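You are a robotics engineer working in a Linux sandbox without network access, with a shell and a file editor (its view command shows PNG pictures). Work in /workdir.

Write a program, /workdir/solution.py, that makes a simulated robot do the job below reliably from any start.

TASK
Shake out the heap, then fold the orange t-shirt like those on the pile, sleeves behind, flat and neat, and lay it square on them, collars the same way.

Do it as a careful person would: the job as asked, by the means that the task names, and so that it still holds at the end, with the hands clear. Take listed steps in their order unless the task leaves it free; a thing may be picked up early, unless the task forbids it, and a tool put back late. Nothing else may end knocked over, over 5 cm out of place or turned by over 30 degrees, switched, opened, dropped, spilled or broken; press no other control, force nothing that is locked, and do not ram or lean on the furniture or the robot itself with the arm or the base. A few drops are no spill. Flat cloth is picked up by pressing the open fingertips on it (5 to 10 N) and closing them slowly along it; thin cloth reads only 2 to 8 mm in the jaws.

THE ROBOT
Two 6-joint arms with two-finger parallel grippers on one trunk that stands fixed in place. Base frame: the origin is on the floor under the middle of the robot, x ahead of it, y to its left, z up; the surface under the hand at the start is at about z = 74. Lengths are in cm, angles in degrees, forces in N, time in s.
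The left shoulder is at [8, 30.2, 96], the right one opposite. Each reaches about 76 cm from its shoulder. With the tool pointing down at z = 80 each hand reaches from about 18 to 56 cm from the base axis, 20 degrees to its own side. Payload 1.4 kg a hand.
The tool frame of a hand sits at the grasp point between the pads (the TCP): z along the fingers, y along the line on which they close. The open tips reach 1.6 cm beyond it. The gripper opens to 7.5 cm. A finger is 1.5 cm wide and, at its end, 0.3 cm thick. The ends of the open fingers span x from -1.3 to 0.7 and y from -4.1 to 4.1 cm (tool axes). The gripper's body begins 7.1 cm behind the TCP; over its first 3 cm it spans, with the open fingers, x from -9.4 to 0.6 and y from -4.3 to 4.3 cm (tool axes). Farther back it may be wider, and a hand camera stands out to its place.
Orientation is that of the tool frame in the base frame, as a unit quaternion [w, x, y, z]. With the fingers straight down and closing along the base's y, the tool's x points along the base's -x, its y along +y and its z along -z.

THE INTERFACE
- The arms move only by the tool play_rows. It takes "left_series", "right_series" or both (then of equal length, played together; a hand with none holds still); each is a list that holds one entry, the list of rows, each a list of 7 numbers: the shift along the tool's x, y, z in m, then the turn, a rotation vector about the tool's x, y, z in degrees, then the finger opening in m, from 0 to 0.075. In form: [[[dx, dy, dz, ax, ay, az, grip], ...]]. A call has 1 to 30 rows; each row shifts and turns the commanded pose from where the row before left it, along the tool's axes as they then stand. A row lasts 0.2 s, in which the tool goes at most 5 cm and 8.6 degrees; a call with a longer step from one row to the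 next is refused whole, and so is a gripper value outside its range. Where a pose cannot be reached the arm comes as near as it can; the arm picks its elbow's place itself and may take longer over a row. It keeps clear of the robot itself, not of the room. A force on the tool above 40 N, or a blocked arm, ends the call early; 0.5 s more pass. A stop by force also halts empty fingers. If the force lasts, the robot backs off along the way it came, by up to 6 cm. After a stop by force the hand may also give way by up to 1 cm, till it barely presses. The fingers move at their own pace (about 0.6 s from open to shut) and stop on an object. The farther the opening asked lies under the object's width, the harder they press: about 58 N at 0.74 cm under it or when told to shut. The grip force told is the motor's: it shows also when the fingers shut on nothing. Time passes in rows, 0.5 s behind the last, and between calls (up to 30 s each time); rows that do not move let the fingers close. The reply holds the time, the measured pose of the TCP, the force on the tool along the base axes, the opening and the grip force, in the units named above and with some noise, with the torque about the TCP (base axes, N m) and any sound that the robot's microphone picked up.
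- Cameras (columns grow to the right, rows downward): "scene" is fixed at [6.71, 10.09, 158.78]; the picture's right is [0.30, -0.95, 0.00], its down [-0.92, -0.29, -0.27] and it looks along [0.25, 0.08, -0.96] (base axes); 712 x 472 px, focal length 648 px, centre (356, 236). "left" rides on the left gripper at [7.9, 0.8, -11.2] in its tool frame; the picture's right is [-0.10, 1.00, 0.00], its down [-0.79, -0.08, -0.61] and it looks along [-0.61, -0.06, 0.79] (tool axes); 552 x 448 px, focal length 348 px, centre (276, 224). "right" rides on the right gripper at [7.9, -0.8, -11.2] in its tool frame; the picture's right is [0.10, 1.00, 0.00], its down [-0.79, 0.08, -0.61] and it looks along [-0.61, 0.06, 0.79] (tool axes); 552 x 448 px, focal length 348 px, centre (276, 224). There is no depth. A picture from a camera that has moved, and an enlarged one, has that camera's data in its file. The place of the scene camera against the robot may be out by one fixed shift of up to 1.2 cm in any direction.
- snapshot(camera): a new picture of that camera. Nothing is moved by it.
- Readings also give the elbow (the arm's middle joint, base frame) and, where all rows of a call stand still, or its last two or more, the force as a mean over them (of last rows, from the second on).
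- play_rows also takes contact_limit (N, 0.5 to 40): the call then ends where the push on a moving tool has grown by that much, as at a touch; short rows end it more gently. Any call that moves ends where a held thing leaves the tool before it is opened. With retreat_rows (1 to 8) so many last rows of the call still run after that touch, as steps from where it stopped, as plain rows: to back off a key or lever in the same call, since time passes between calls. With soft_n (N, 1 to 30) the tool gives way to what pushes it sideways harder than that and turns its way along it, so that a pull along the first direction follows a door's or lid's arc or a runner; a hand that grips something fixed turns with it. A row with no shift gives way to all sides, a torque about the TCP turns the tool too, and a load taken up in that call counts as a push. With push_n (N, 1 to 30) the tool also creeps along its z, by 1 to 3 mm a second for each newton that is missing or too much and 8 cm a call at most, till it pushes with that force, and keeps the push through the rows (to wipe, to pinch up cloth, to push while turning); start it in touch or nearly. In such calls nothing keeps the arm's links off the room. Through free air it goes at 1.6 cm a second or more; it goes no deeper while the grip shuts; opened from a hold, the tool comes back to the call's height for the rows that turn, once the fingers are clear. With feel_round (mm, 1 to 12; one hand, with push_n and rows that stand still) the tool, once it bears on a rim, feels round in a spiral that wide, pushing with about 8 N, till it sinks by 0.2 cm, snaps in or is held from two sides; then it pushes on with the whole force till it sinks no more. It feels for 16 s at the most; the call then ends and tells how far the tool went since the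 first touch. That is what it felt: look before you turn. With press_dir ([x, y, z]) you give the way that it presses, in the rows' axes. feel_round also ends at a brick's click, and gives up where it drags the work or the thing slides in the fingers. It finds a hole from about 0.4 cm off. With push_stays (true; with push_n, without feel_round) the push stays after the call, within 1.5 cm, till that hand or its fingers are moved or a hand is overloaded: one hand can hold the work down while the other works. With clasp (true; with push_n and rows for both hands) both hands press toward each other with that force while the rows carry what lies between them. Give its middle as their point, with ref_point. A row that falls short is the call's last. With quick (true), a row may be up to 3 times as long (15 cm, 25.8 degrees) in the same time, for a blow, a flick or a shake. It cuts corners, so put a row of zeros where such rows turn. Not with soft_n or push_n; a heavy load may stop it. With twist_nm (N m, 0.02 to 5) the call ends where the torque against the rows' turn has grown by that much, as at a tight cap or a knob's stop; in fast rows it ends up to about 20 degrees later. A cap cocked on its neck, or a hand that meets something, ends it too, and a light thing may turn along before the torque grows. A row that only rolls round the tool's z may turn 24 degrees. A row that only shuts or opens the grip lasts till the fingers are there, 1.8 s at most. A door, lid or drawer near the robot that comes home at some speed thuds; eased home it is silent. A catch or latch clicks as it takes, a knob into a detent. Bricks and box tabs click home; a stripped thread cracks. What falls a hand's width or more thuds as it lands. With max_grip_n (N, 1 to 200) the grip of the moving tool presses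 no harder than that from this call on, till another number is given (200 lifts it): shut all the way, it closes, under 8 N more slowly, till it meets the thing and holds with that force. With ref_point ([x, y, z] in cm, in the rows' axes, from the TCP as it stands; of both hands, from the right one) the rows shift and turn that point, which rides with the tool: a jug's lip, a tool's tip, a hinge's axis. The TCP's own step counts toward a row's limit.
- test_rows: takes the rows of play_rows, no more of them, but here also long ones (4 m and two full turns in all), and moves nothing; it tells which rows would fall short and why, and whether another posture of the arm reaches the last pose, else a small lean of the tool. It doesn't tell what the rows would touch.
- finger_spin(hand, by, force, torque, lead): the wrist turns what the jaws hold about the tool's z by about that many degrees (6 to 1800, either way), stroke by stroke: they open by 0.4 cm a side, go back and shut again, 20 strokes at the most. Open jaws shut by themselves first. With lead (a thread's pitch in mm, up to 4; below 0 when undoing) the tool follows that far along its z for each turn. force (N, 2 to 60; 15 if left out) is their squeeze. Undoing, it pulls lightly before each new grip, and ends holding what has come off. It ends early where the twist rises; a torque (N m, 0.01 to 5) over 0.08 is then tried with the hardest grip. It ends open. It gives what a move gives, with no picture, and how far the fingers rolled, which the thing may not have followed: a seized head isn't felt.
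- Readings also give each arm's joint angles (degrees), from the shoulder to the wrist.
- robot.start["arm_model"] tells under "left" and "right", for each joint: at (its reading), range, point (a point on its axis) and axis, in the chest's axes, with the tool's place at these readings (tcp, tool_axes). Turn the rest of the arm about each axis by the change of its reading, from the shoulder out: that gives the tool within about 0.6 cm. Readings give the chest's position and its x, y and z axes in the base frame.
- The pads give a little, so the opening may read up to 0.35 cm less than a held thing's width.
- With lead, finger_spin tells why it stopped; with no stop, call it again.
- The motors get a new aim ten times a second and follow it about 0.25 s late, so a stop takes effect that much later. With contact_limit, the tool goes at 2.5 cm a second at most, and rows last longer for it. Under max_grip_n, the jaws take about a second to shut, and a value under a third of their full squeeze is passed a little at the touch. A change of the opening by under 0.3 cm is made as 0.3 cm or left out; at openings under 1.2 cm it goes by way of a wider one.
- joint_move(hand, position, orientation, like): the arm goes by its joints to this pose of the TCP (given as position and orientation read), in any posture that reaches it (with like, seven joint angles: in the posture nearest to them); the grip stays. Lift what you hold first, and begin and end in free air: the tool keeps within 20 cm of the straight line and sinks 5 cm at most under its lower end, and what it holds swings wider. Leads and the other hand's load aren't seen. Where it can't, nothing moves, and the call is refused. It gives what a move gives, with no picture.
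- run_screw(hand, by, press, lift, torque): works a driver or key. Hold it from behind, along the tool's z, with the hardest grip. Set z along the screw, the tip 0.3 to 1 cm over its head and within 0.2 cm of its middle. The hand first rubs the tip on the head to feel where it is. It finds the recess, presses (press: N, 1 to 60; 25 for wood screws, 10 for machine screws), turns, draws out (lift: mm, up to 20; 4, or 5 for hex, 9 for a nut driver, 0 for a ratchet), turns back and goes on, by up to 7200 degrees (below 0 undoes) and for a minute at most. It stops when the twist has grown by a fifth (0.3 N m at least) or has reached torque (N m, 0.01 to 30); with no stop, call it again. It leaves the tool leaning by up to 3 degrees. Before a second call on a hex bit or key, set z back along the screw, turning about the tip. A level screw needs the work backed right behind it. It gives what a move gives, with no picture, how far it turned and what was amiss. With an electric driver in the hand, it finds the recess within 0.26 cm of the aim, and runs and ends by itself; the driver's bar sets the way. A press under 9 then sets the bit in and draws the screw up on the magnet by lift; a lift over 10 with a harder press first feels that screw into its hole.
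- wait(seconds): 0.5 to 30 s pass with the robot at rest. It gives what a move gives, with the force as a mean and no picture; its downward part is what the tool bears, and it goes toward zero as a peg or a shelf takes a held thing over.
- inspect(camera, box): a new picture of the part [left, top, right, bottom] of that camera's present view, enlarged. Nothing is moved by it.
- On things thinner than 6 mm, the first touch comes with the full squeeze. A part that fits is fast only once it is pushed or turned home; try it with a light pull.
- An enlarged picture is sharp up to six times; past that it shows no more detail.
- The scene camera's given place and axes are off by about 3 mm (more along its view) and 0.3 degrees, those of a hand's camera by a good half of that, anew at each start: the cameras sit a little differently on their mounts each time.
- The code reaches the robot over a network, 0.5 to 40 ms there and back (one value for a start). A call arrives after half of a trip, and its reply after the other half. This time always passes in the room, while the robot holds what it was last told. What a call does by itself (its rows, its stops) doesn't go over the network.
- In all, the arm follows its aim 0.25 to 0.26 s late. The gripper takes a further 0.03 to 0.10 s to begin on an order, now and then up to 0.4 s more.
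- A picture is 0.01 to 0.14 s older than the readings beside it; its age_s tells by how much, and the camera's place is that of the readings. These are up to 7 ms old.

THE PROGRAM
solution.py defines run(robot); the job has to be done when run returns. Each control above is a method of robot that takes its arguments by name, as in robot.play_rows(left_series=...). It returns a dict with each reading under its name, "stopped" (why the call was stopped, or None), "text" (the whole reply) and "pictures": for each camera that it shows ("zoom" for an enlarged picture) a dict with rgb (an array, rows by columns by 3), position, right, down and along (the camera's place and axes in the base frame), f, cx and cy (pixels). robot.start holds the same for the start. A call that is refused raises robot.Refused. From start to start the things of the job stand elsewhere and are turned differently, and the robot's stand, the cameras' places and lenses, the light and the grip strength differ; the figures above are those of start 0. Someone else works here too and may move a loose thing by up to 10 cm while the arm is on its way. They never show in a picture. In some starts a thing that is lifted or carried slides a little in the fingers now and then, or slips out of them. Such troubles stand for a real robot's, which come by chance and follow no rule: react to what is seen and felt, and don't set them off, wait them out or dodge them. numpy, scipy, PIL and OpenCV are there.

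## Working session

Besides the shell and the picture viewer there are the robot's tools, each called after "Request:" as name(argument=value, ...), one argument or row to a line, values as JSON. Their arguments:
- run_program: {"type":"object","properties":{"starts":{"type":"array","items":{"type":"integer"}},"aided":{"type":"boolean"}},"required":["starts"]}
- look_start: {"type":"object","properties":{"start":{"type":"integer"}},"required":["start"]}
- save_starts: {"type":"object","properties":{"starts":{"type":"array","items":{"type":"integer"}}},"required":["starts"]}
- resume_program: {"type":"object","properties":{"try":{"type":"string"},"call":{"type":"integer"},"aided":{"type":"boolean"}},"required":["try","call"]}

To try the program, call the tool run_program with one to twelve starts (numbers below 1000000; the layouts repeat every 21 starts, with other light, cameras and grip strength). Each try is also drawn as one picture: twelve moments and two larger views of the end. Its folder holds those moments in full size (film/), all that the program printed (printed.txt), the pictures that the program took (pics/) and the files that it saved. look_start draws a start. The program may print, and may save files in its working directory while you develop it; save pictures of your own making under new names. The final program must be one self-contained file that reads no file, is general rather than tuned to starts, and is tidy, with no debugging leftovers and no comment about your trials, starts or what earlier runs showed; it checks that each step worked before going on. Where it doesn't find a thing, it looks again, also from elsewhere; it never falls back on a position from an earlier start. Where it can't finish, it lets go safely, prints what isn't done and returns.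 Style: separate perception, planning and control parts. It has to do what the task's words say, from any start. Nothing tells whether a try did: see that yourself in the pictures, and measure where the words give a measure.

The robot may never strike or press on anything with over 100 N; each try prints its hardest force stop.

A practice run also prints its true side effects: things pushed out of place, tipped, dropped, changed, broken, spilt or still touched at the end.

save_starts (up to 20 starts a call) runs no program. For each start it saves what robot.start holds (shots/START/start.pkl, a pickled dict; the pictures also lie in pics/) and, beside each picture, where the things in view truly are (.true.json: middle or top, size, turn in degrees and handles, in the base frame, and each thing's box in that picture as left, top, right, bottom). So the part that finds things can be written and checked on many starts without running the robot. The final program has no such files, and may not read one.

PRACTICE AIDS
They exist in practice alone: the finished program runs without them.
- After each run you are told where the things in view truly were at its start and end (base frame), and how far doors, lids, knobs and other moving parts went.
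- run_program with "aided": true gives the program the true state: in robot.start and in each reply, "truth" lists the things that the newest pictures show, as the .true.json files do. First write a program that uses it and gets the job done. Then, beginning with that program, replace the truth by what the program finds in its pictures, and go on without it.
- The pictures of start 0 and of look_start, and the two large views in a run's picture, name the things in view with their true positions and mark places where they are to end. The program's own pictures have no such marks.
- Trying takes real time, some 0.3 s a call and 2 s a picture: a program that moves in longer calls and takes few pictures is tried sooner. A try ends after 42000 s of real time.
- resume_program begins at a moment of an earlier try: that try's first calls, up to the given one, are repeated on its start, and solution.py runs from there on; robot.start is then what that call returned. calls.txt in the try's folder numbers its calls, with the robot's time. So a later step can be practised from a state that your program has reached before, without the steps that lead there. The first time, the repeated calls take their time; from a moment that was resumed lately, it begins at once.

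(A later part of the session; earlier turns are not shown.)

```bash
cd /workdir && ls runs/ && ls runs/029_start13 runs/029_start13/pics | head -80 && cat runs/029_start13/log.txt | cut -c1-400 && cat runs/029_start13/calls.txt | cut -c1-150
```

```text
002_start1
004_start0
005_start0
006_start3
006_start5
006_start9
007_start1
007_start10
007_start13
007_start14
007_start16
007_start2
007_start3
007_start5
007_start6
007_start7
007_start8
007_start9
008_start13
009_start0
009_start14
009_start8
010_start13
011_start13
012_start13
013_start13
014_start13
015_start13
016_start13
017_start13
018_start13
019_start13
019_start2
019_start3
019_start5
019_start6
020_start13
021_start13
022_start13
023_start13
024_start13
025_start13
026_start13
027_start13
028_start13
029_start13
runs/029_start13:
calls.txt
cmd.pkl
film
film.png
log.txt
pics
printed.txt
solution.py

runs/029_start13/pics:
036_scene.json
036_scene.png
041_scene.json
041_scene.png
046_scene.json
046_scene.png
047_left.json
047_left.png
048_right.json
048_right.png
049_scene.json
049_scene.png
053_left.json
053_left.png
054_right.json
054_right.png
057_scene.json
057_scene.png
058_left.json
058_left.png
059_right.json
059_right.png
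061_scene.json
061_scene.png
065_scene.json
065_scene.png
066_left.json
066_left.png
067_right.json
067_right.png
restore 41.9 42.0
pair 31.5 19.0 [(np.float64(-1.0), np.float64(0.0)), (np.float64(7.0), np.float64(15.0))]
[hover] real 2 clock 44.9 | l [53.1 33.5 79.1] e[-0.1  0.2  1. ] 2d F[0.0, 0.0, 0.5] gap 4.98 | r [ 54.5 -10.2  79.7] e[-0.4 -0.1  1.7] 1d F[-0.4, 0.2, 1.2] gap 5.0
    T [[22.3, 33.0, 75.5], [24.9, -12.4, 74.4], [78.9, -20.4, 74.8], [79.0, 34.2, 74.1]] neck [91.2, 13.6, 73.8] open 0.91
[pinch] real 21 clock 47.2 | l [53.7 32.7 75.8] e[ 0.4 -0.5  3.3] 3d F[-0.4, -1.1, 10.3] gap 0.3 | r [56.  -8.2 76.1] e[0.9 1.8 4.7] 5d F[-5.5, -1.6, 11.1] gap 0.23
    T [[22.3, 33.1, 75.4], [25.8, -12.9, 74.5], [77.4, -20.7, 74.8], [78.4, 34.4, 74.1]] neck [90.9, 13.9, 74.1] open 0.9
[liftK] real 40 clock 52.0 | l [ 52.4  38.6 118.2] e[-0.2 -0.1 -1.8] 5d F[3.2, -1.5, 2.1] gap 0.3 | r [ 34.3  -0.6 120. ] e[ 0.3  0.8 -0. ] 1d F[2.2, 0.6, -0.9] gap 0.23
    T [[50.4, 41.4, 87.4], [32.3, -1.3, 88.8], [33.6, -0.7, 93.7], [55.0, 41.1, 98.9]] neck [48.3, 22.0, 85.1] open 0.14
span 43.210642207678426
    TT {'own_corners': [[50.4, 41.4, 87.4], [32.3, -1.3, 88.8], [33.6, -0.7, 93.7], [55.0, 41.1, 98.9]], 'neck': [48.3, 22.0, 85.1], 'corners': [[40.5, -3.1, 91.7], [61.1, 43.1, 100.3], [50.4, 41.4, 87.4], [30.6, -0.6, 89.6]], 'top_z': 121.1, 'lies_open': 0.14}
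[flingK] real 13 clock 53.7 | l [71.2 29.6 88.6] e[-0.4 -0.2 -0.4] 3d F[0.0, -1.3, -3.1] gap 0.3 | r [52.8 -9.5 89.1] e[-0.1  0.8  0.1] 3d F[-0.1, 1.4, -1.4] gap 0.23
    T [[84.1, 28.4, 74.2], [70.2, -15.0, 75.2], [61.4, -15.8, 74.1], [76.8, 30.5, 74.2]] neck [85.5, 7.6, 74.2] open 0.35
[layK] real 24 clock 56.3 | l [44.7 41.1 76.3] e[-0.6 -0.9 -0.7] 4d F[5.3, 0.2, -0.9] gap 0.29 | r [26.9  3.  77.3] e[0.3 1.  0.3] 1d F[3.1, 3.3, -1.4] gap 0.23
    T [[69.8, 32.3, 74.2], [49.5, -10.0, 75.7], [42.5, -9.2, 74.1], [62.6, 35.9, 74.1]] neck [67.3, 11.5, 74.2] open 0.48
[retreat] real 13 clock 59.5 | l [ 30.2  52.3 105.2] e[0.2 0.3 0.2] 1d F[2.7, 0.7, 3.3] gap 7.49 | r [ 30.  -21.3 105.7] e[0.  0.7 0.7] 4d F[1.3, 1.8, 3.3] gap 7.5
    T [[69.8, 32.3, 74.2], [49.5, -10.0, 75.7], [42.5, -9.2, 74.1], [62.6, 35.9, 74.1]] neck [67.3, 11.5, 74.2] open 0.48
    TT {'own_corners': [[69.8, 32.3, 74.2], [49.5, -10.0, 75.7], [42.5, -9.2, 74.1], [62.6, 35.9, 74.1]], 'neck': [67.3, 11.5, 74.2], 'corners': [[50.0, -11.0, 76.0], [70.2, 32.4, 75.4], [43.0, 42.5, 75.2], [25.2, 1.7, 76.1]], 'top_z': 77.4, 'lies_open': 0.48}
c 0.5301582352754437 w 48.31471739723292 u0 -1.7248219249836865 hem [(np.float64(28.2), np.float64(23.1)), (np.float64(27.7), np.float64(-23.8)), (np.float64(21.0), np.float64(-26.0)), (np.float64(20.1), np.float64(23.4)), (np.float64(34.7), np.float64(3.2))]
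pair 4.5 34.0 [(np.float64(-25.0), np.float64(15.0)), (np.float64(-25.0), np.float64(30.0))]
[hover] real 6 clock 64.7 | l [29.2 10.  78.8] e[-0.4  0.3  0.7] 3d F[0.1, 0.6, 0.9] gap 4.48 | r [53.3 -1.2 79.9] e[-0.5  0.4  2. ] 1d F[-0.4, 0.5, 0.8] gap 4.5
    T [[69.8, 32.3, 74.2], [49.5, -10.0, 75.7], [42.5, -9.2, 74.1], [62.6, 35.9, 74.1]] neck [67.3, 11.5, 74.2] open 0.48
[pinch] real 18 clock 67.0 | l [31.5  8.5 75.6] e[ 1.5 -1.1  2.3] 3d F[-4.2, 3.2, 13.6] gap 0.74 | r [56.4 -0.  76.7] e[2.3 1.8 6. ] 7d F[1.2, 2.3, 11.6] gap 0.42
    T [[69.2, 32.5, 74.2], [52.4, -7.9, 75.6], [44.2, -8.8, 74.1], [62.1, 35.7, 74.1]] neck [67.8, 11.8, 74.2] open 0.47
[liftJ] real 59 clock 73.4 | l [ 34.3  23.3 123.4] e[ 0.3 -0.5 -0.7] 3d F[0.0, -2.0, -2.5] gap 0.34 | r [ 34.2  -3.8 124. ] e[0.2 0.  0. ] 1d F[2.1, 0.4, 0.7] gap 0.3
    T [[29.8, 3.8, 84.1], [32.6, -1.4, 113.3], [30.6, 1.4, 105.6], [39.5, 10.8, 74.1]] neck [38.8, -6.2, 105.3] open 0.1
span 27.05894861224286
    TT {'own_corners': [[29.8, 3.8, 84.1], [32.6, -1.4, 113.3], [30.6, 1.4, 105.6], [39.5, 10.8, 74.1]], 'neck': [38.8, -6.2, 105.3], 'corners': [[32.3, -3.6, 114.4], [41.5, -5.5, 112.7], [40.5, 28.3, 89.1], [29.3, 22.6, 118.4]], 'top_z': 124.3, 'lies_open': 0.1}
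[outJ] real 36 clock 76.5 | l [ 56.2  23.7 106.1] e[ 0.2 -0.1  0.6] 2d F[-9.0, 0.7, -6.3] gap 0.34 | r [ 54.8  -3.6 106. ] e[-1.2  0.2  0.5] 1d F[-7.2, -2.6, -4.8] gap 0.3
    T [[40.6, 3.5, 75.5], [53.1, -1.1, 95.6], [51.7, 1.6, 87.8], [40.0, 10.2, 74.1]] neck [57.1, -6.7, 87.1] open 0.16
    TT {'own_corners': [[40.6, 3.5, 75.5], [53.1, -1.0, 95.6], [51.6, 1.6, 87.9], [40.0, 10.2, 74.1]], 'neck': [57.1, -6.8, 87.1], 'corners': [[41.6, 2.5, 75.5], [60.7, -6.6, 94.1], [56.6, 27.4, 88.9], [41.5, 23.3, 74.9]], 'top_z': 106.5, 'lies_open': 0.16}
[layJ] real 49 clock 80.4 | l [26.3 23.5 78. ] e[ 0.3 -0.3  0.7] 1d F[0.7, 1.5, 2.5] gap 0.32 | r [26.5 -2.6 78.5] e[0.5 1.2 1.2] 3d F[0.5, -1.0, 1.8] gap 0.3
    T [[38.1, 3.5, 74.5], [32.6, -1.4, 75.0], [38.1, 0.0, 74.6], [39.1, 10.3, 74.1]] neck [41.2, -9.1, 74.2] open 0.29
[retreat] real 17 clock 85.2 | l [ 29.5  52.  105.1] e[-0.5 -0.   0.1] 1d F[-3.4, -3.7, -3.6] gap 7.5 | r [ 29.6 -21.3 104.7] e[-0.4  0.7 -0.3] 3d F[-0.8, 0.8, -2.4] gap 7.47
    T [[38.1, 3.5, 74.5], [32.8, -1.4, 74.7], [38.1, 0.0, 74.6], [39.1, 10.3, 74.1]] neck [41.4, -9.2, 74.2] open 0.3
    TT {'own_corners': [[38.1, 3.5, 74.5], [32.8, -1.4, 74.7], [38.1, 0.0, 74.6], [39.1, 10.3, 74.1]], 'neck': [41.4, -9.2, 74.2], 'corners': [[49.3, -10.3, 75.1], [52.7, 26.5, 76.0], [26.3, 25.4, 77.6], [24.9, -7.2, 75.3]], 'top_z': 78.6, 'lies_open': 0.3}
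1 0.0 s inspect
2 2.6 s play_rows
3 5.1 s play_rows
4 9.6 s play_rows
5 9.6 s snapshot
6 11.9 s play_rows
7 12.0 s snapshot
8 14.5 s play_rows
9 14.5 s snapshot
10 17.0 s play_rows
11 21.0 s play_rows
12 21.0 s snapshot
13 21.0 s snapshot
14 23.9 s play_rows
15 23.9 s snapshot
16 26.1 s play_rows
17 26.1 s snapshot
18 28.8 s play_rows
19 31.9 s play_rows
20 33.7 s play_rows
21 36.8 s play_rows
22 39.1 s play_rows
23 41.9 s play_rows
24 42.0 s snapshot
25 42.0 s snapshot
26 42.0 s snapshot
27 42.0 s snapshot
28 44.9 s play_rows
29 47.2 s play_rows
30 52.0 s play_rows
31 52.0 s snapshot
32 53.7 s play_rows
33 56.3 s play_rows
34 59.5 s play_rows
35 59.5 s snapshot
36 59.5 s snapshot
37 59.5 s snapshot
38 59.5 s snapshot
39 64.7 s play_rows
40 67.0 s play_rows
41 67.0 s snapshot
42 67.0 s snapshot
43 73.4 s play_rows
44 73.4 s snapshot
45 73.4 s snapshot
46 73.4 s snapshot
47 76.5 s play_rows
48 76.5 s snapshot
49 80.4 s play_rows
50 85.2 s play_rows
51 85.2 s snapshot
52 85.2 s snapshot
53 85.2 s snapshot
```

View /workdir/start0/pics/000_scene.png

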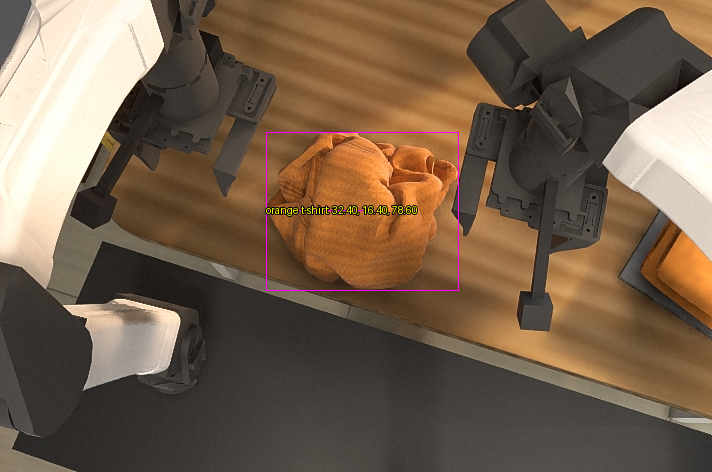

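View /workdir/runs/029_start13/film.png

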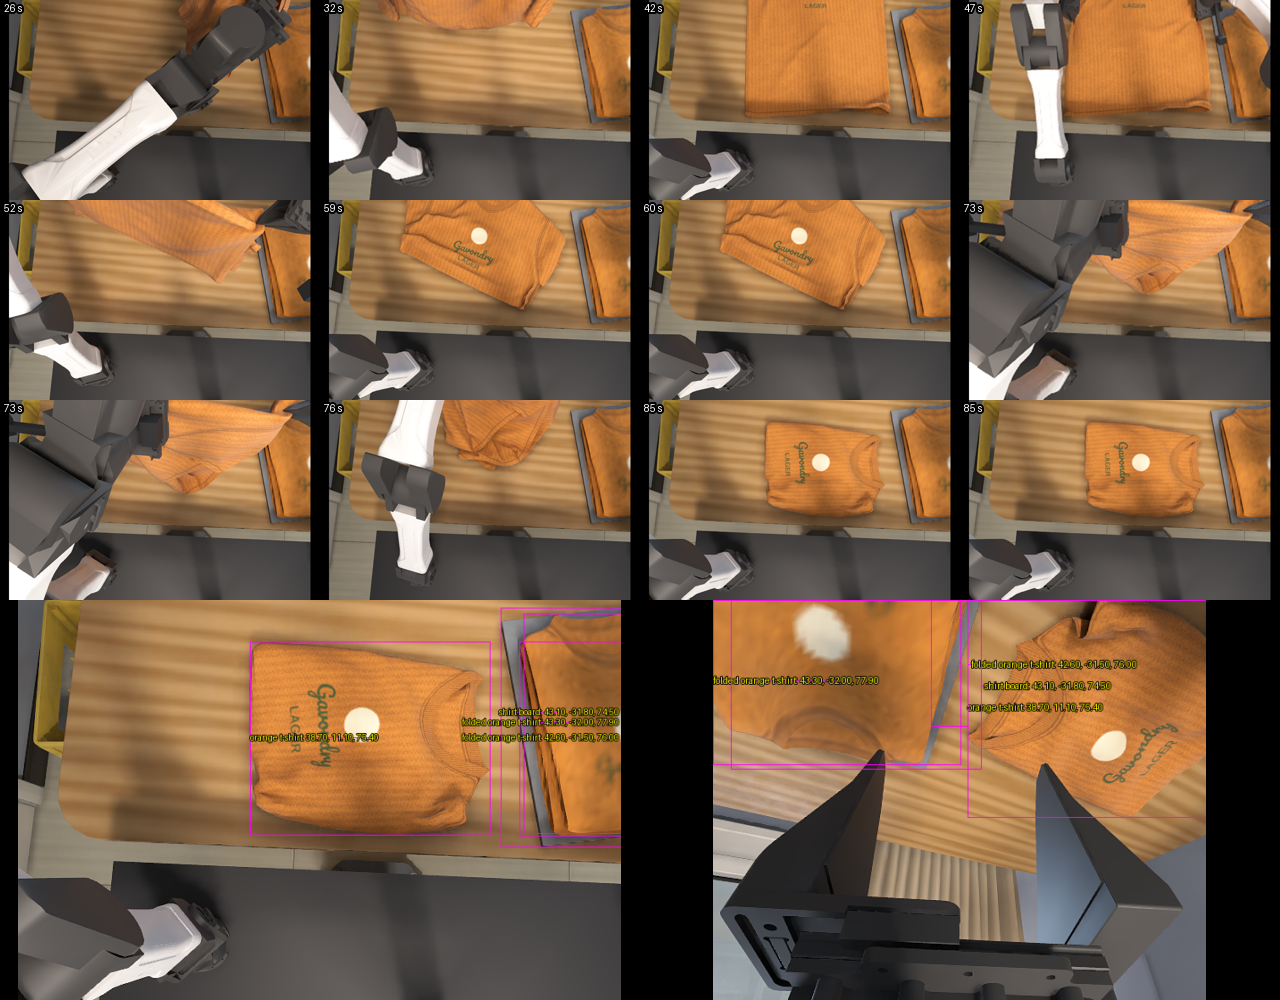

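```bash
cd /workdir && cat runs/007_start13/solution.py | tail -90; echo ------; cat runs/011_start13/solution.py | tail -70; cut -c1-330 runs/011_start13/log.txt
```

```text
import sys; sys.path.insert(0,'/workdir/dev')
from mot import *
def run(robot):
    print('wall',time.time())
    b=Bot(robot); L,Rr='left','right'
    T=shirt(b); c=np.array(T['centre'])
    zoom(b,'scene',robot.start['pictures']['scene'],c,13)
    p=[35,-35,110]; p2=np.array([c[0],c[1],95])
    b.play({Rr:b.jline(Rr,p,natural(Rr,p,40)),L:b.jline(L,p2,natural(L,p2,90))},'above')
    path=b.line(L,[c[0],c[1],T['top_z']-6],v=3)
    b.play({L:path+[(path[-1][0]+[0,0,-.1*k],path[-1][1],0.0) for k in range(1,5)]},'down+close')
    path=b.line(L,[c[0],c[1],97])
    p=np.array([42,10,125]); path+=b.jline(L,p,natural(L,p,30),frm=path[-1])
    p=np.array([42,10,152]); path+=b.jline(L,p,natural(L,p,-30),frm=path[-1])
    p=[34,-26,105]
    b.play({L:path,Rr:b.jline(Rr,p,orient(60,20))},'lift')
    b.snap('right')
    T=shirt(b); own=np.array(T['own_corners']); k=int(np.argmin(own[:2,2])); g=own[k]+[0,0,1.5]
    R=fit(Rr,g,natural(Rr,g,15)); z=R[:,2]
    path=b.jline(Rr,g-12*z,R)
    b.play({Rr:path},'pre'); b.snap('right')
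    T=shirt(b); own=np.array(T['own_corners']); g=own[k]+[0,0,1.5]
    path=b.line(Rr,g+1*z,R,v=3)
    b.play({Rr:path+[(path[-1][0]+.1*i*z,R,0.0) for i in range(1,5)]},'grasp'); b.snap('right')
    p=np.array([40,28,115]); pr=np.array([42,-3,125])
    b.play({L:b.jline(L,p,natural(L,p,40)),Rr:b.jline(Rr,pr,natural(Rr,pr,20))},'swap')
    p=np.array([34,32,115]); pr=np.array([42,0,155])
    b.play({L:b.hold(L,0.075,3)+b.jline(L,p,orient(-50,10),g=0.075),Rr:b.hold(Rr,0.0,3)+b.jline(Rr,pr,natural(Rr,pr,-38))},'release')
    b.snap('left'); b.snap('scene')
    T=shirt(b); own=np.array(T['own_corners']); g=own[1-k]+[0,0,1]
    R=fit(L,g,natural(L,g,15)); z=R[:,2]
    b.play({L:b.jline(L,g-12*z,R)},'pre'); b.snap('left')
    T=shirt(b); own=np.array(T['own_corners']); g=own[1-k]+[0,0,1]
    path=b.line(L,g+1*z,R,v=3)
    b.play({L:path+[(path[-1][0]+.1*i*z,R,0.0) for i in range(1,5)]},'grasp'); b.snap('left')
    pl=np.array([50,32,140]); pr=np.array([50,-10,140])
    b.play({L:b.jline(L,pl,natural(L,pl,-10)),Rr:b.jline(Rr,pr,natural(Rr,pr,-12))},'spread')
    b.snap('scene'); b.snap('left'); b.snap('right')
    print('wall',time.time())
------
import sys; sys.path.insert(0,'/workdir/dev')
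from arm import *
import mot
L,R=LEFT,RIGHT
def run(robot):
    b=Arms(robot); k=ticket(2); log('variant',k,time.ctime())
    pl=vec(50,32,140); pr=vec(50,-10,140)
    b.command={L:(pl,mot.fit(L,pl,mot.natural(L,pl,-10)),0),R:(pr,mot.fit(R,pr,mot.natural(R,pr,-12)),0)}
    def through(pts,tag,half=22.5,yc=14,stay=0,**kw):
        ps=[]
        for a in SIDES:
            P=b.path(a)
            for x,z,pt in pts:
                p=vec(x,yc+SIGN[a]*half,z); P.line(p,radial_frame(a,p,pt))
            ps.append(P.stay(stay) if stay else P)
        b.follow(*ps,tag=tag,**kw)
    if k==1:
        through([(27,147,-20)],'back',speed=2.5,stay=3)
        through([(53,146,-20)],'pulse',quick=True,speed=13.1)
        for i in range(14):
            r=robot.snapshot(camera='scene')
            for t in r.get('truth') or []:
                if t['name']=='orange t-shirt': log(r.get('clock'),t['own_corners'],t['neck'])
            time.sleep(.1)
        log(time.ctime()); return
    through([(21,142,-10)],'back',speed=2.5,stay=2)
    through([(36,134,10),(50,118,40),(63,102,55),(61,97,58),(48,84,80),(39,78,90)],'lay',speed=3)
    retreat(b); t=look(b)
    yc=np.mean([c[1] for c in t['own_corners'][:2]]); x0=t['neck'][0]
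    sl=sorted(t['own_corners'][2:],key=lambda c:-c[1])
    def grab(pts,axis,**kw):
        tg={a:(p,pinch_frame(a,p,axis)) for a,p in pts.items()}
        tg={a:v for a,v in tg.items() if v[1] is not None}
        if tg: pinch(b,tg,**kw)
        return tg
    tg=grab({L:sl[0][:2],R:sl[1][:2]},90,push=7)
    b.follow(*[b.path(a).line(b.command[a][0]+4*UP).line(vec(x0+17,yc+SIGN[a]*35,78)) for a in tg],speed=2.5,tag='sleeves out')
    retreat(b); t=look(b)
    tg=grab({L:(x0+22,yc+20.5),R:(x0+22,yc-20.5)},90)
    ps=[]
    for a in tg:
        P=b.path(a); x=P.end[0]; ps.append(P)
        for th in np.linspace(0,np.pi,8)[1:]: P.line(vec(x,yc+SIGN[a]*(14+6.5*np.cos(th)),76+th/np.pi*2+6*np.sin(th)))
    b.follow(*ps,tag='fold',speed=3); b.snap('scene')
    retreat(b); t=look(b)
    log(time.ctime())
variant 0 Fri Jan  1 13:44:27 2027
[back] real 22 clock 32.2 | l [ 22.4  34.6 141.5] e[ 1.4 -1.9 -0.5] 4d F[5.9, 3.1, -2.5] gap 0.17 | r [ 21.1  -8.1 141.6] e[ 0.1  0.4 -0.4] 1d F[2.2, 0.4, -1.5] gap 0.19
    T [[22.1, 36.4, 141.2], [23.1, -5.9, 139.7], [18.2, -1.8, 90.0], [20.6, 37.0, 86.7]] neck [20.5, 13.0, 77.1] open 0.1
[lay] real 43 clock 38.8 | l [43.2 35.9 80.3] e[-0.7 -0.6 -1. ] 3d F[5.1, -1.5, -2.1] gap 0.17 | r [43.6 -8.6 80.2] e[-0.4 -0.1 -1.2] 2d F[7.2, 4.3, -1.6] gap 0.19
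    T [[42.5, 35.8, 79.4], [43.8, -9.5, 77.6], [42.0, -10.3, 74.1], [43.4, 39.9, 74.1]] neck [29.5, 17.6, 74.2] open 0.45
[lay] real 9 clock 39.7 | l [38.7 36.  77.5] e[-0.3 -0.5 -0.5] 2d F[3.9, -0.8, -1.7] gap 0.17 | r [38.7 -8.4 77.1] e[-0.3  0.1 -0.9] 1d F[5.6, 3.6, -1.8] gap 0.19
    T [[38.0, 36.0, 76.5], [38.9, -9.4, 74.7], [40.7, -10.7, 74.1], [42.7, 40.7, 74.1]] neck [28.2, 17.8, 74.2] open 0.43
[retreat] real 16 clock 42.6 | l [ 30.4  42.1 110.1] e[0.4 0.1 0.1] 1d F[-1.4, -2.2, -2.1] gap 7.5 | r [ 33.6 -15.6 109.9] e[ 0.6  0.4 -0.1] 1d F[-1.5, 0.6, -0.9] gap 7.5
    T [[37.8, 35.1, 77.1], [39.7, -8.7, 75.0], [40.7, -10.8, 74.1], [42.7, 40.7, 74.1]] neck [28.2, 17.8, 74.2] open 0.43
    TT {'own_corners': [[37.8, 35.1, 77.1], [39.7, -8.7, 75.0], [40.7, -10.8, 74.1], [42.7, 40.7, 74.1]], 'neck': [28.2, 17.8, 74.2], 'corners': [[39.5, -10.6, 74.1], [62.8, -9.0, 75.8], [58.6, 36.5, 74.5], [40.7, 41.4, 75.8]], 'top_z': 78.1, 'lies_open': 0.43}
[hover] real 5 clock 45.0 | l [42.5 41.  78.5] e[-0.2  0.3  0.4] 1d F[0.2, 0.2, 1.8] gap 4.01 | r [ 40.5 -10.5  78.8] e[-0.2  0.3  0.7] 1d F[0.3, 0.0, 1.7] gap 4.05
    T [[37.8, 35.1, 77.1], [39.7, -8.7, 75.0], [40.7, -10.8, 74.1], [42.7, 40.7, 74.1]] neck [28.2, 17.8, 74.2] open 0.43
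[near] real 5 clock 45.8 | l [42.9 41.  76.7] e[0.  0.5 0.8] 1d F[-0.1, 0.7, 1.2] gap 4.01 | r [ 40.8 -10.6  76.9] e[-0.1  0.4  1. ] 1d F[0.8, 0.7, 1.4] gap 4.05
    T [[37.8, 35.1, 77.1], [39.8, -8.6, 74.9], [40.7, -10.8, 74.1], [42.7, 40.8, 74.1]] neck [28.2, 17.8, 74.2] open 0.43
[pinch] real 38 clock 49.7 | l [43.2 41.  75.8] e[ 0.3  0.5 -0.2] 1d F[-3.7, -0.4, 8.8] gap 0.23 | r [ 41.2 -10.4  75.6] e[ 0.3  0.6 -0.3] 1d F[-2.4, -0.4, 8.0] gap 0.19
    T [[37.6, 35.2, 77.1], [40.4, -9.1, 75.0], [40.4, -11.4, 74.1], [42.6, 41.9, 74.0]] neck [28.2, 17.8, 74.2] open 0.43
[sleeves out] real 20 clock 51.6 | l [45.2 47.7 76.4] e[ 0.  -0.5 -1.6] 0d F[-6.3, -3.6, 0.9] gap 0.23 | r [ 44.4 -21.   76. ] e[-0.9  0.8 -2. ] 2d F[-6.0, 1.6, 1.1] gap 0.19
    T [[39.3, 34.3, 77.0], [44.0, -12.0, 75.1], [43.4, -21.2, 74.3], [44.7, 47.6, 74.1]] neck [31.8, 13.7, 74.7] open 0.48
[retreat] real 17 clock 54.5 | l [ 30.8  42.  108.6] e[ 0.8 -0.  -1.4] 3d F[0.9, -0.6, 4.2] gap 7.5 | r [ 33.8 -15.6 108.4] e[ 0.8  0.4 -1.6] 2d F[1.1, 0.8, 3.4] gap 7.47
    T [[38.7, 34.2, 77.0], [43.6, -11.3, 74.7], [43.3, -20.1, 74.1], [44.4, 47.4, 74.4]] neck [31.4, 14.0, 74.2] open 0.48
    TT {'own_corners': [[38.7, 34.2, 77.0], [43.6, -11.3, 74.7], [43.3, -20.1, 74.1], [44.4, 47.4, 74.4]], 'neck': [31.4, 14.0, 74.2], 'corners': [[42.2, -20.3, 74.3], [65.9, -8.6, 75.9], [45.6, 48.1, 75.3], [42.5, 47.1, 76.4]], 'top_z': 78.0, 'lies_open': 0.48}
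[hover] real 8 clock 57.3 | l [49.9 33.5 76.6] e[-0.3 -0.2 -1.5] 1d F[-2.7, 0.1, 1.3] gap 3.95 | r [49.7 -7.3 76.7] e[-0.4  0.  -1.4] 1d F[-0.5, 0.9, 1.4] gap 3.95
    T [[38.4, 34.3, 76.9], [43.9, -11.5, 74.8], [43.3, -20.1, 74.1], [44.4, 47.4, 74.5]] neck [31.4, 14.0, 74.2] open 0.49
[pinch] real 25 clock 59.5 | l [50.2 33.4 76. ] e[-0.3 -0.4  2. ] 1d F[1.5, -1.3, 2.3] gap 2.39 | r [50.  -7.  76.2] e[-0.4  0.3  2.2] 1d F[0.1, -0.2, 4.1] gap 2.36
    ! stopped in row 5 (left hand): the held thing left the tool; the commanded pose is now the measured one
    T [[37.8, 34.9, 76.1], [44.5, -11.2, 75.1], [43.2, -19.9, 74.1], [44.7, 47.2, 74.8]] neck [31.3, 14.1, 74.2] open 0.49
[fold] real 20 clock 61.4 | l [50.1 21.2 78.8] e[-0.1  0.5  0.8] 1d F[-1.9, 1.2, 0.8] gap 0.3 | r [49.7  5.1 78.1] e[-0.2 -0.6  0.1] 1d F[-5.3, -5.0, 1.7] gap 0.25
    T [[41.3, 27.1, 77.8], [44.0, -0.8, 78.3], [43.3, -19.8, 74.1], [50.5, 35.0, 77.1]] neck [30.5, 13.9, 74.2] open 0.42
[retreat] real 21 clock 65.0 | l [ 30.6  42.1 110.2] e[0.6 0.1 0.2] 2d F[1.8, -0.3, 3.3] gap 7.5 | r [ 33.2 -15.5 110.1] e[0.2 0.5 0.1] 2d F[1.8, 2.6, 3.5] gap 7.47
    T [[41.8, 28.1, 76.9], [43.3, -1.1, 77.8], [43.3, -19.8, 74.1], [50.7, 35.9, 76.9]] neck [30.5, 13.9, 74.2] open 0.43
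    TT {'own_corners': [[41.8, 28.1, 76.9], [43.3, -1.1, 77.8], [43.3, -19.8, 74.1], [50.7, 35.9, 76.9]], 'neck': [30.5, 13.9, 74.2], 'corners': [[42.2, -19.9, 74.3], [63.8, -8.4, 75.1], [53.4, 37.1, 76.9], [29.4, 21.5, 74.2]], 'top_z': 81.9, 'lies_open': 0.43}
Fri Jan  1 13:48:38 2027
```

View /workdir/runs/011_start13/film.png

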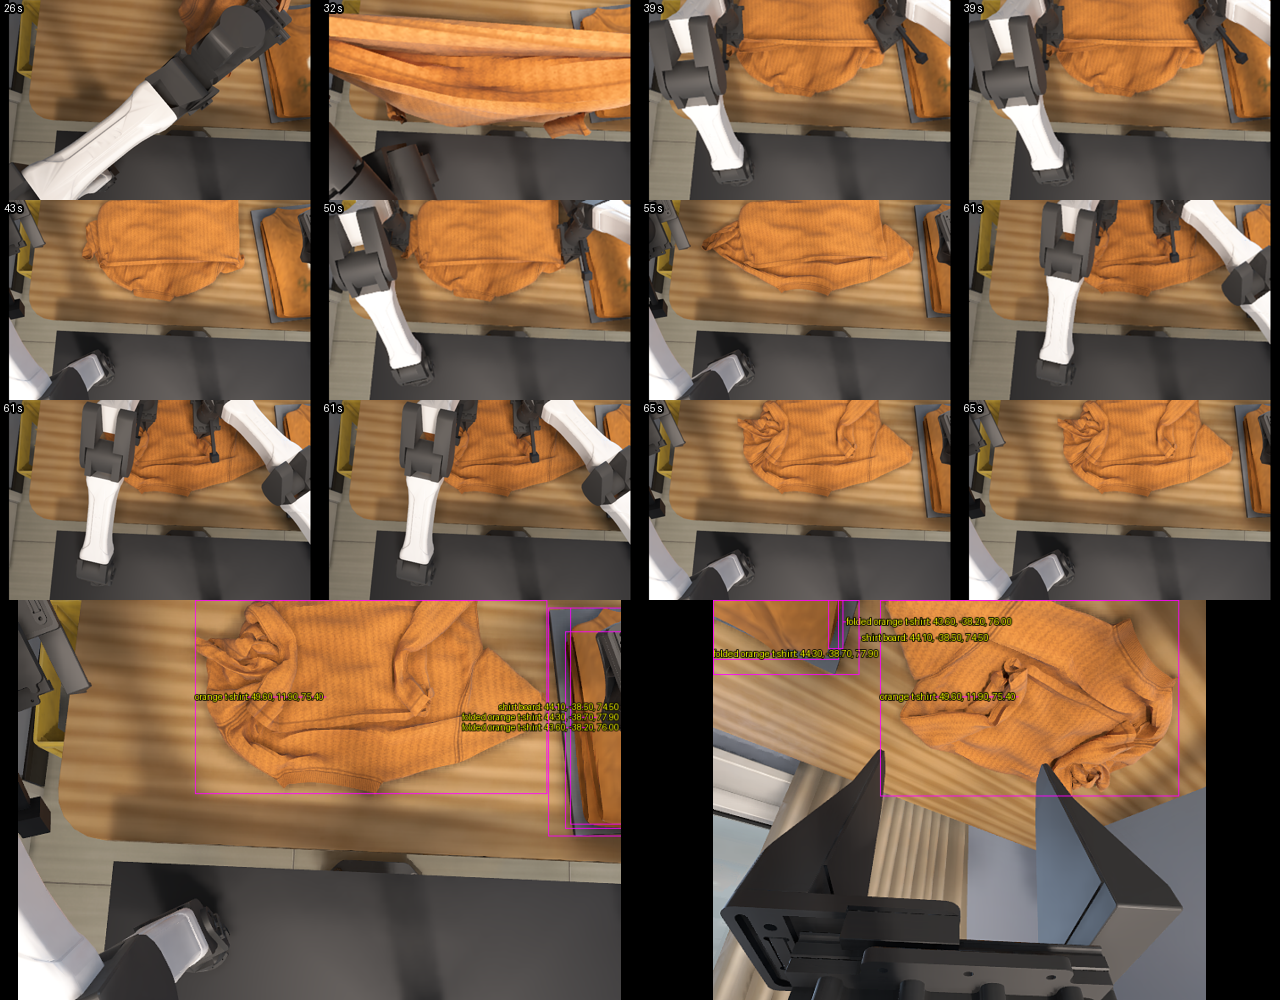

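```bash
cd /workdir && for r in 012 013 014 016; do echo "=== $r"; sed -n '/^def run/,$p' runs/${r}_start13/solution.py | tail -45; done; ls dev
```

```text
=== 012
def run(robot):
    b=Arms(robot); k=ticket(2); log('variant',k,time.ctime())
    pl=vec(50,32,140); pr=vec(50,-10,140)
    b.command={L:(pl,mot.fit(L,pl,mot.natural(L,pl,-10)),0),R:(pr,mot.fit(R,pr,mot.natural(R,pr,-12)),0)}
    def through(pts,tag,half=22.5,yc=14,stay=0,**kw):
        ps=[]
        for a in SIDES:
            P=b.path(a)
            for x,z,pt in pts:
                p=vec(x,yc+SIGN[a]*half,z); P.line(p,radial_frame(a,p,pt))
            ps.append(P.stay(stay) if stay else P)
        b.follow(*ps,tag=tag,**kw)
    if k==1:
        through([(27,147,-20)],'back',speed=2.5,stay=3)
        through([(53,146,-20)],'pulse',quick=True,speed=13.1)
        for i in range(14):
            r=robot.snapshot(camera='scene')
            for t in r.get('truth') or []:
                if t['name']=='orange t-shirt': log(r.get('clock'),t['own_corners'],t['neck'])
            time.sleep(.1)
        log(time.ctime()); return
    through([(21,142,-10)],'back',speed=2.5,stay=2)
    through([(36,134,10),(50,118,40),(63,102,55),(61,97,58),(48,84,80),(39,78,90)],'lay',speed=3)
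    retreat(b); t=look(b)
    yc=np.mean([c[1] for c in t['own_corners'][:2]]); x0=t['neck'][0]
    sl=sorted(t['own_corners'][2:],key=lambda c:-c[1])
    def grab(pts,axis,**kw):
        tg={a:(p,pinch_frame(a,p,axis)) for a,p in pts.items()}
        tg={a:v for a,v in tg.items() if v[1] is not None}
        if tg: pinch(b,tg,**kw)
        return tg
    tg=grab({L:sl[0][:2],R:sl[1][:2]},90,push=7)
    b.follow(*[b.path(a).line(b.command[a][0]+4*UP).line(vec(x0+17,yc+SIGN[a]*35,78)) for a in tg],speed=2.5,tag='sleeves out')
    retreat(b); t=look(b)
    tg=grab({L:(x0+22,yc+20.5),R:(x0+22,yc-20.5)},90)
    ps=[]
    for a in tg:
        P=b.path(a); x=P.end[0]; ps.append(P)
        for th in np.linspace(0,np.pi,8)[1:]: P.line(vec(x,yc+SIGN[a]*(14+6.5*np.cos(th)),76+th/np.pi*2+6*np.sin(th)))
    b.follow(*ps,tag='fold',speed=3); b.snap('scene')
    retreat(b); t=look(b)
    log(time.ctime())
=== 013
def run(robot):
    b=Arms(robot); b.restore('011_start13'); resync(b)
    def pair(pts,half,yc): return {a:[(x,yc+SIGN[a]*half,z) for x,z in pts] for a in SIDES}
    carry(b,pair([(44,90),(42,134)],33.5,13),'lift')
    carry(b,pair([(42,135)],35.5,13),'stretch'); b.snap('scene')
    carry(b,pair([(42,145),(42,133),(42,145),(42,134)],35,13),'shake',quick=True,speed=11); b.snap('scene')
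    carry(b,pair([(60,130),(58,122),(30,94)],34.5,13),'lay'); shirt(b)
    carry(b,{L:[(28,42,86),(30,36,78)],R:[(28,-8,88),(29,6,78)]},'drop')
    retreat(b); t=look(b)
    h=min(t['own_corners'][:2],key=lambda c:c[1]); s=min(t['own_corners'][2:],key=lambda c:c[1])
    grab(b,{L:(s[0],s[1],90),R:(h[0]-1,h[1]+1,90)})
    carry(b,{L:[(s[0]+3,s[1]+5,90),(42,35,120),(48,43,145)],R:[(h[0],h[1],88),(55,-9,110),(48,-8,134)]},'lift2',stay=2); shirt(b)
    carry(b,{L:[(63,43,144),(62,43,133),(43,43,113),(25,43,95)],R:[(63,-8,133),(62,-8,121),(43,-8,102),(25,-8,84)]},'lay2',speed=3.5); t=shirt(b)
    far=max(t['own_corners'][:2],key=lambda c:c[0]); xn=far[0]-37; log('near line',xn)
    carry(b,{L:[(xn+9,43,89),(xn+19,43,78.5)],R:[(xn+4,-8,82),(xn+8.5,-8,77.5)]},'nearfold',speed=3)
    arm.VIEW={L:(vec(28,56,110),65),R:(vec(33,-22,110),68)}
    retreat(b); t=look(b)
    h=np.array(max(t['own_corners'][:2],key=lambda c:c[0])); s=np.array(max(t['own_corners'][2:],key=lambda c:c[0])); n=np.array(t['neck'])
    while pinch_frame(L,s,90) is None: s=s+unit(n-s)
    tg=grab(b,{L:(s[0],s[1],90),R:(h[0]-1,h[1]+1,90)}); h=h+[-1,1,0]
    xf=xn+28
    ways={}
    for a,p in ((L,s),(R,h)):
        r=p[0]-xf; ways[a]=[(xf+r*np.cos(th),p[1]+SIGN[a]*1.0,76+th/np.pi*2+.85*r*np.sin(th)) for th in np.linspace(0,np.pi,7)[1:]]
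    carry(b,ways,'farfold',speed=3,keep=True)
    retreat(b); t=look(b)
    yh=np.mean([c[1] for c in t['own_corners'][:2]])
    grab(b,{L:(xf-4,yh+1,90),R:(xn+4,yh+1,90)})
    pts=[(yh,84),(yh,102),(yh+3,102),(yh+16,92),(yh+27,80)]
    carry(b,{L:[(xf-3.5,y,z) for y,z in pts],R:[(xn+3.5,y,z) for y,z in pts]},'cross',speed=3,keep=True)
    retreat(b); t=look(b)
=== 014
def run(robot):
    try: go(robot)
    except SystemExit as e: log('ABORT',e)
def go(robot):
    b=Arms(robot); b.restore('011_start13'); resync(b)
    for a in SIDES: b.command[a]=(b.command[a][0]+vec(0,0,0),*b.command[a][1:])
    def pair(pts,half,yc): return {a:[(x,yc+SIGN[a]*half,z) for x,z in pts] for a in SIDES}
    carry(b,pair([(44,90),(46,130)],34.5,17),'lift')
    carry(b,pair([(52,128),(50,121),(26,97)],34.5,17),'lay',speed=3.5)
    p=vec(30,45,108)
    must(b.follow(b.path(L).line((28,45,84)).stay(2,.04).swing(p,radial_frame(L,p,70)),b.path(R).line((26,-20,88)),tag='drop')); t=shirt(b)
    h=min(t['own_corners'][:2],key=lambda c:c[1])
    grab(b,{L:(h[0]-1,h[1]+1,90)})
    carry(b,{L:[(h[0],h[1]+3,90),(48,30,115),(42,55,136)],R:[(28,-22,95),(32,-15,120),(42,4,142)]},'lift2',stay=3); shirt(b)
    carry(b,{L:[(43,55,131),(60,55,112),(58,55,106),(25,55,80)],R:[(43,4,138),(60,4,120),(58,4,114),(25,4,89)]},'lay2',speed=3.5); shirt(b)
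    arm.VIEW={L:(vec(28,56,110),65),R:(vec(33,-22,110),68)}
    carry(b,{L:[(23.5,55,77.5)],R:[(22,4,81)]},'down')
    retreat(b); t=look(b)
    n,h,u,v=frame(t); hn=h[h[:,0].argmin()]
    ps=n-13.5*v-2*u; ph=hn+9.3*v+1.5*u
    grab(b,{L:(*ph,0),R:(*ps,0)})
    x=max(24,ps[0]-4)
    carry(b,{L:[(ph[0]+2,ph[1]+1,81),(ph[0]+9,ph[1]+1,88),(ph[0]+8,ph[1]+1,85),(ph[0]-1,ph[1]+1,77.5)],R:[(ps[0]+3,ps[1]-1,85),(ps[0]+16,ps[1]-1,98),(ps[0]+15,ps[1]-1,93),(ps[0]-1,ps[1]-1,77.5)]},'nearfold',speed=3,keep=True)
    retreat(b); t=look(b)
    c=n-34*u
    grab(b,{L:(*(c+11.5*v),90),R:(*(c-11.5*v),90)})
    m=c+vec(2,-12)
    carry(b,{L:[(*(c+11.5*v),88),(*(m+12*v),105),(52,27,118)],R:[(*(c-11.5*v),88),(*(m-12*v),105),(52,3,118)]},'lift3',stay=2,speed=3.5); shirt(b)
    carry(b,{L:[(64,27,116),(62,27,109),(30,27,79)],R:[(64,3,116),(62,3,109),(30,3,79)]},'lay3',speed=3)
    retreat(b); t=look(b)
=== 016
def run(robot):
    try: go(robot)
    except SystemExit as e: log('ABORT',e)
def pair(pts,half,yc): return {a:[(x,yc+SIGN[a]*half,z) for x,z in pts] for a in SIDES}
def go(robot):
    b=Arms(robot); b.restore('011_start13'); resync(b); yc=18
    arm.VIEW={L:(vec(30,52,105),72),R:(vec(30,-22,105),72)}
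    carry(b,pair([(42,90),(33,125),(33,133)],34.5,yc),'lift',stay=6)
    carry(b,pair([(34,127),(40,119),(64,95),(65,88)],34.5,yc),'lay',speed=3)
    retreat(b); t=shirt(b)
    hl,hr=[np.array(c[:2]) for c in sorted(t['own_corners'][:2],key=lambda c:-c[1])]
    u=unit(hl-hr); n=vec(u[1],-u[0]); a0=bearing(u)
    trials=[{L:(2,0,.04,2.4),R:(2,0,.075,2.4)},{L:(1.0,90,.05,2.4),R:(2,0,.05,4.5)},{L:(2,0,.025,1.2),R:(2.5,90,.075,3.5)}]
    for tr in trials:
        tip={};fr={}
        for a,(ins,cl,op,dp) in tr.items():
            xy=(hl-9*u if a==L else hr+9*u)+ins*n; fr[a]=pinch_frame(a,xy,a0+cl,10); tip[a]=vec(*xy,TABLE)-fr[a][:,2]*TIP
        log('TRIAL',tr)
        must(b.follow(*[b.path(a).swing(tip[a]+9*UP,fr[a],tr[a][2]).line(tip[a]+2.5*UP,fr[a]) for a in tr],tag='hover'))
        fix={a:(tip[a]-b.pose(a)[0])*[.7,.7,0] for a in tr}
        b.follow(*[b.path(a).shift(fix[a]-1.2*UP,1).shift(-(tr[a][3]+1.3)*UP,4).stay(1) for a in tr],tag='press'); b.snap('scene')
        b.follow(*[b.path(a).stay(3,0) for a in tr],tag='close')
        b.follow(*[b.path(a).line(tip[a]+5*UP).line(tip[a]+vec(8,0,12)) for a in tr],tag='up',speed=3); b.snap('scene'); b.snap(L); b.snap(R)
        b.follow(*[b.path(a).line(tip[a]+vec(-1,0,1)).stay(3,.05).shift(8*UP) for a in tr],tag='down',speed=3)
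    retreat(b); shirt(b)
__pycache__
arm.py
chain.py
ctl.py
dry.sh
e7.py
e9.py
flingopt.py
kin.py
mock.py
mont.py
mot.py
top.py
top2.py
```

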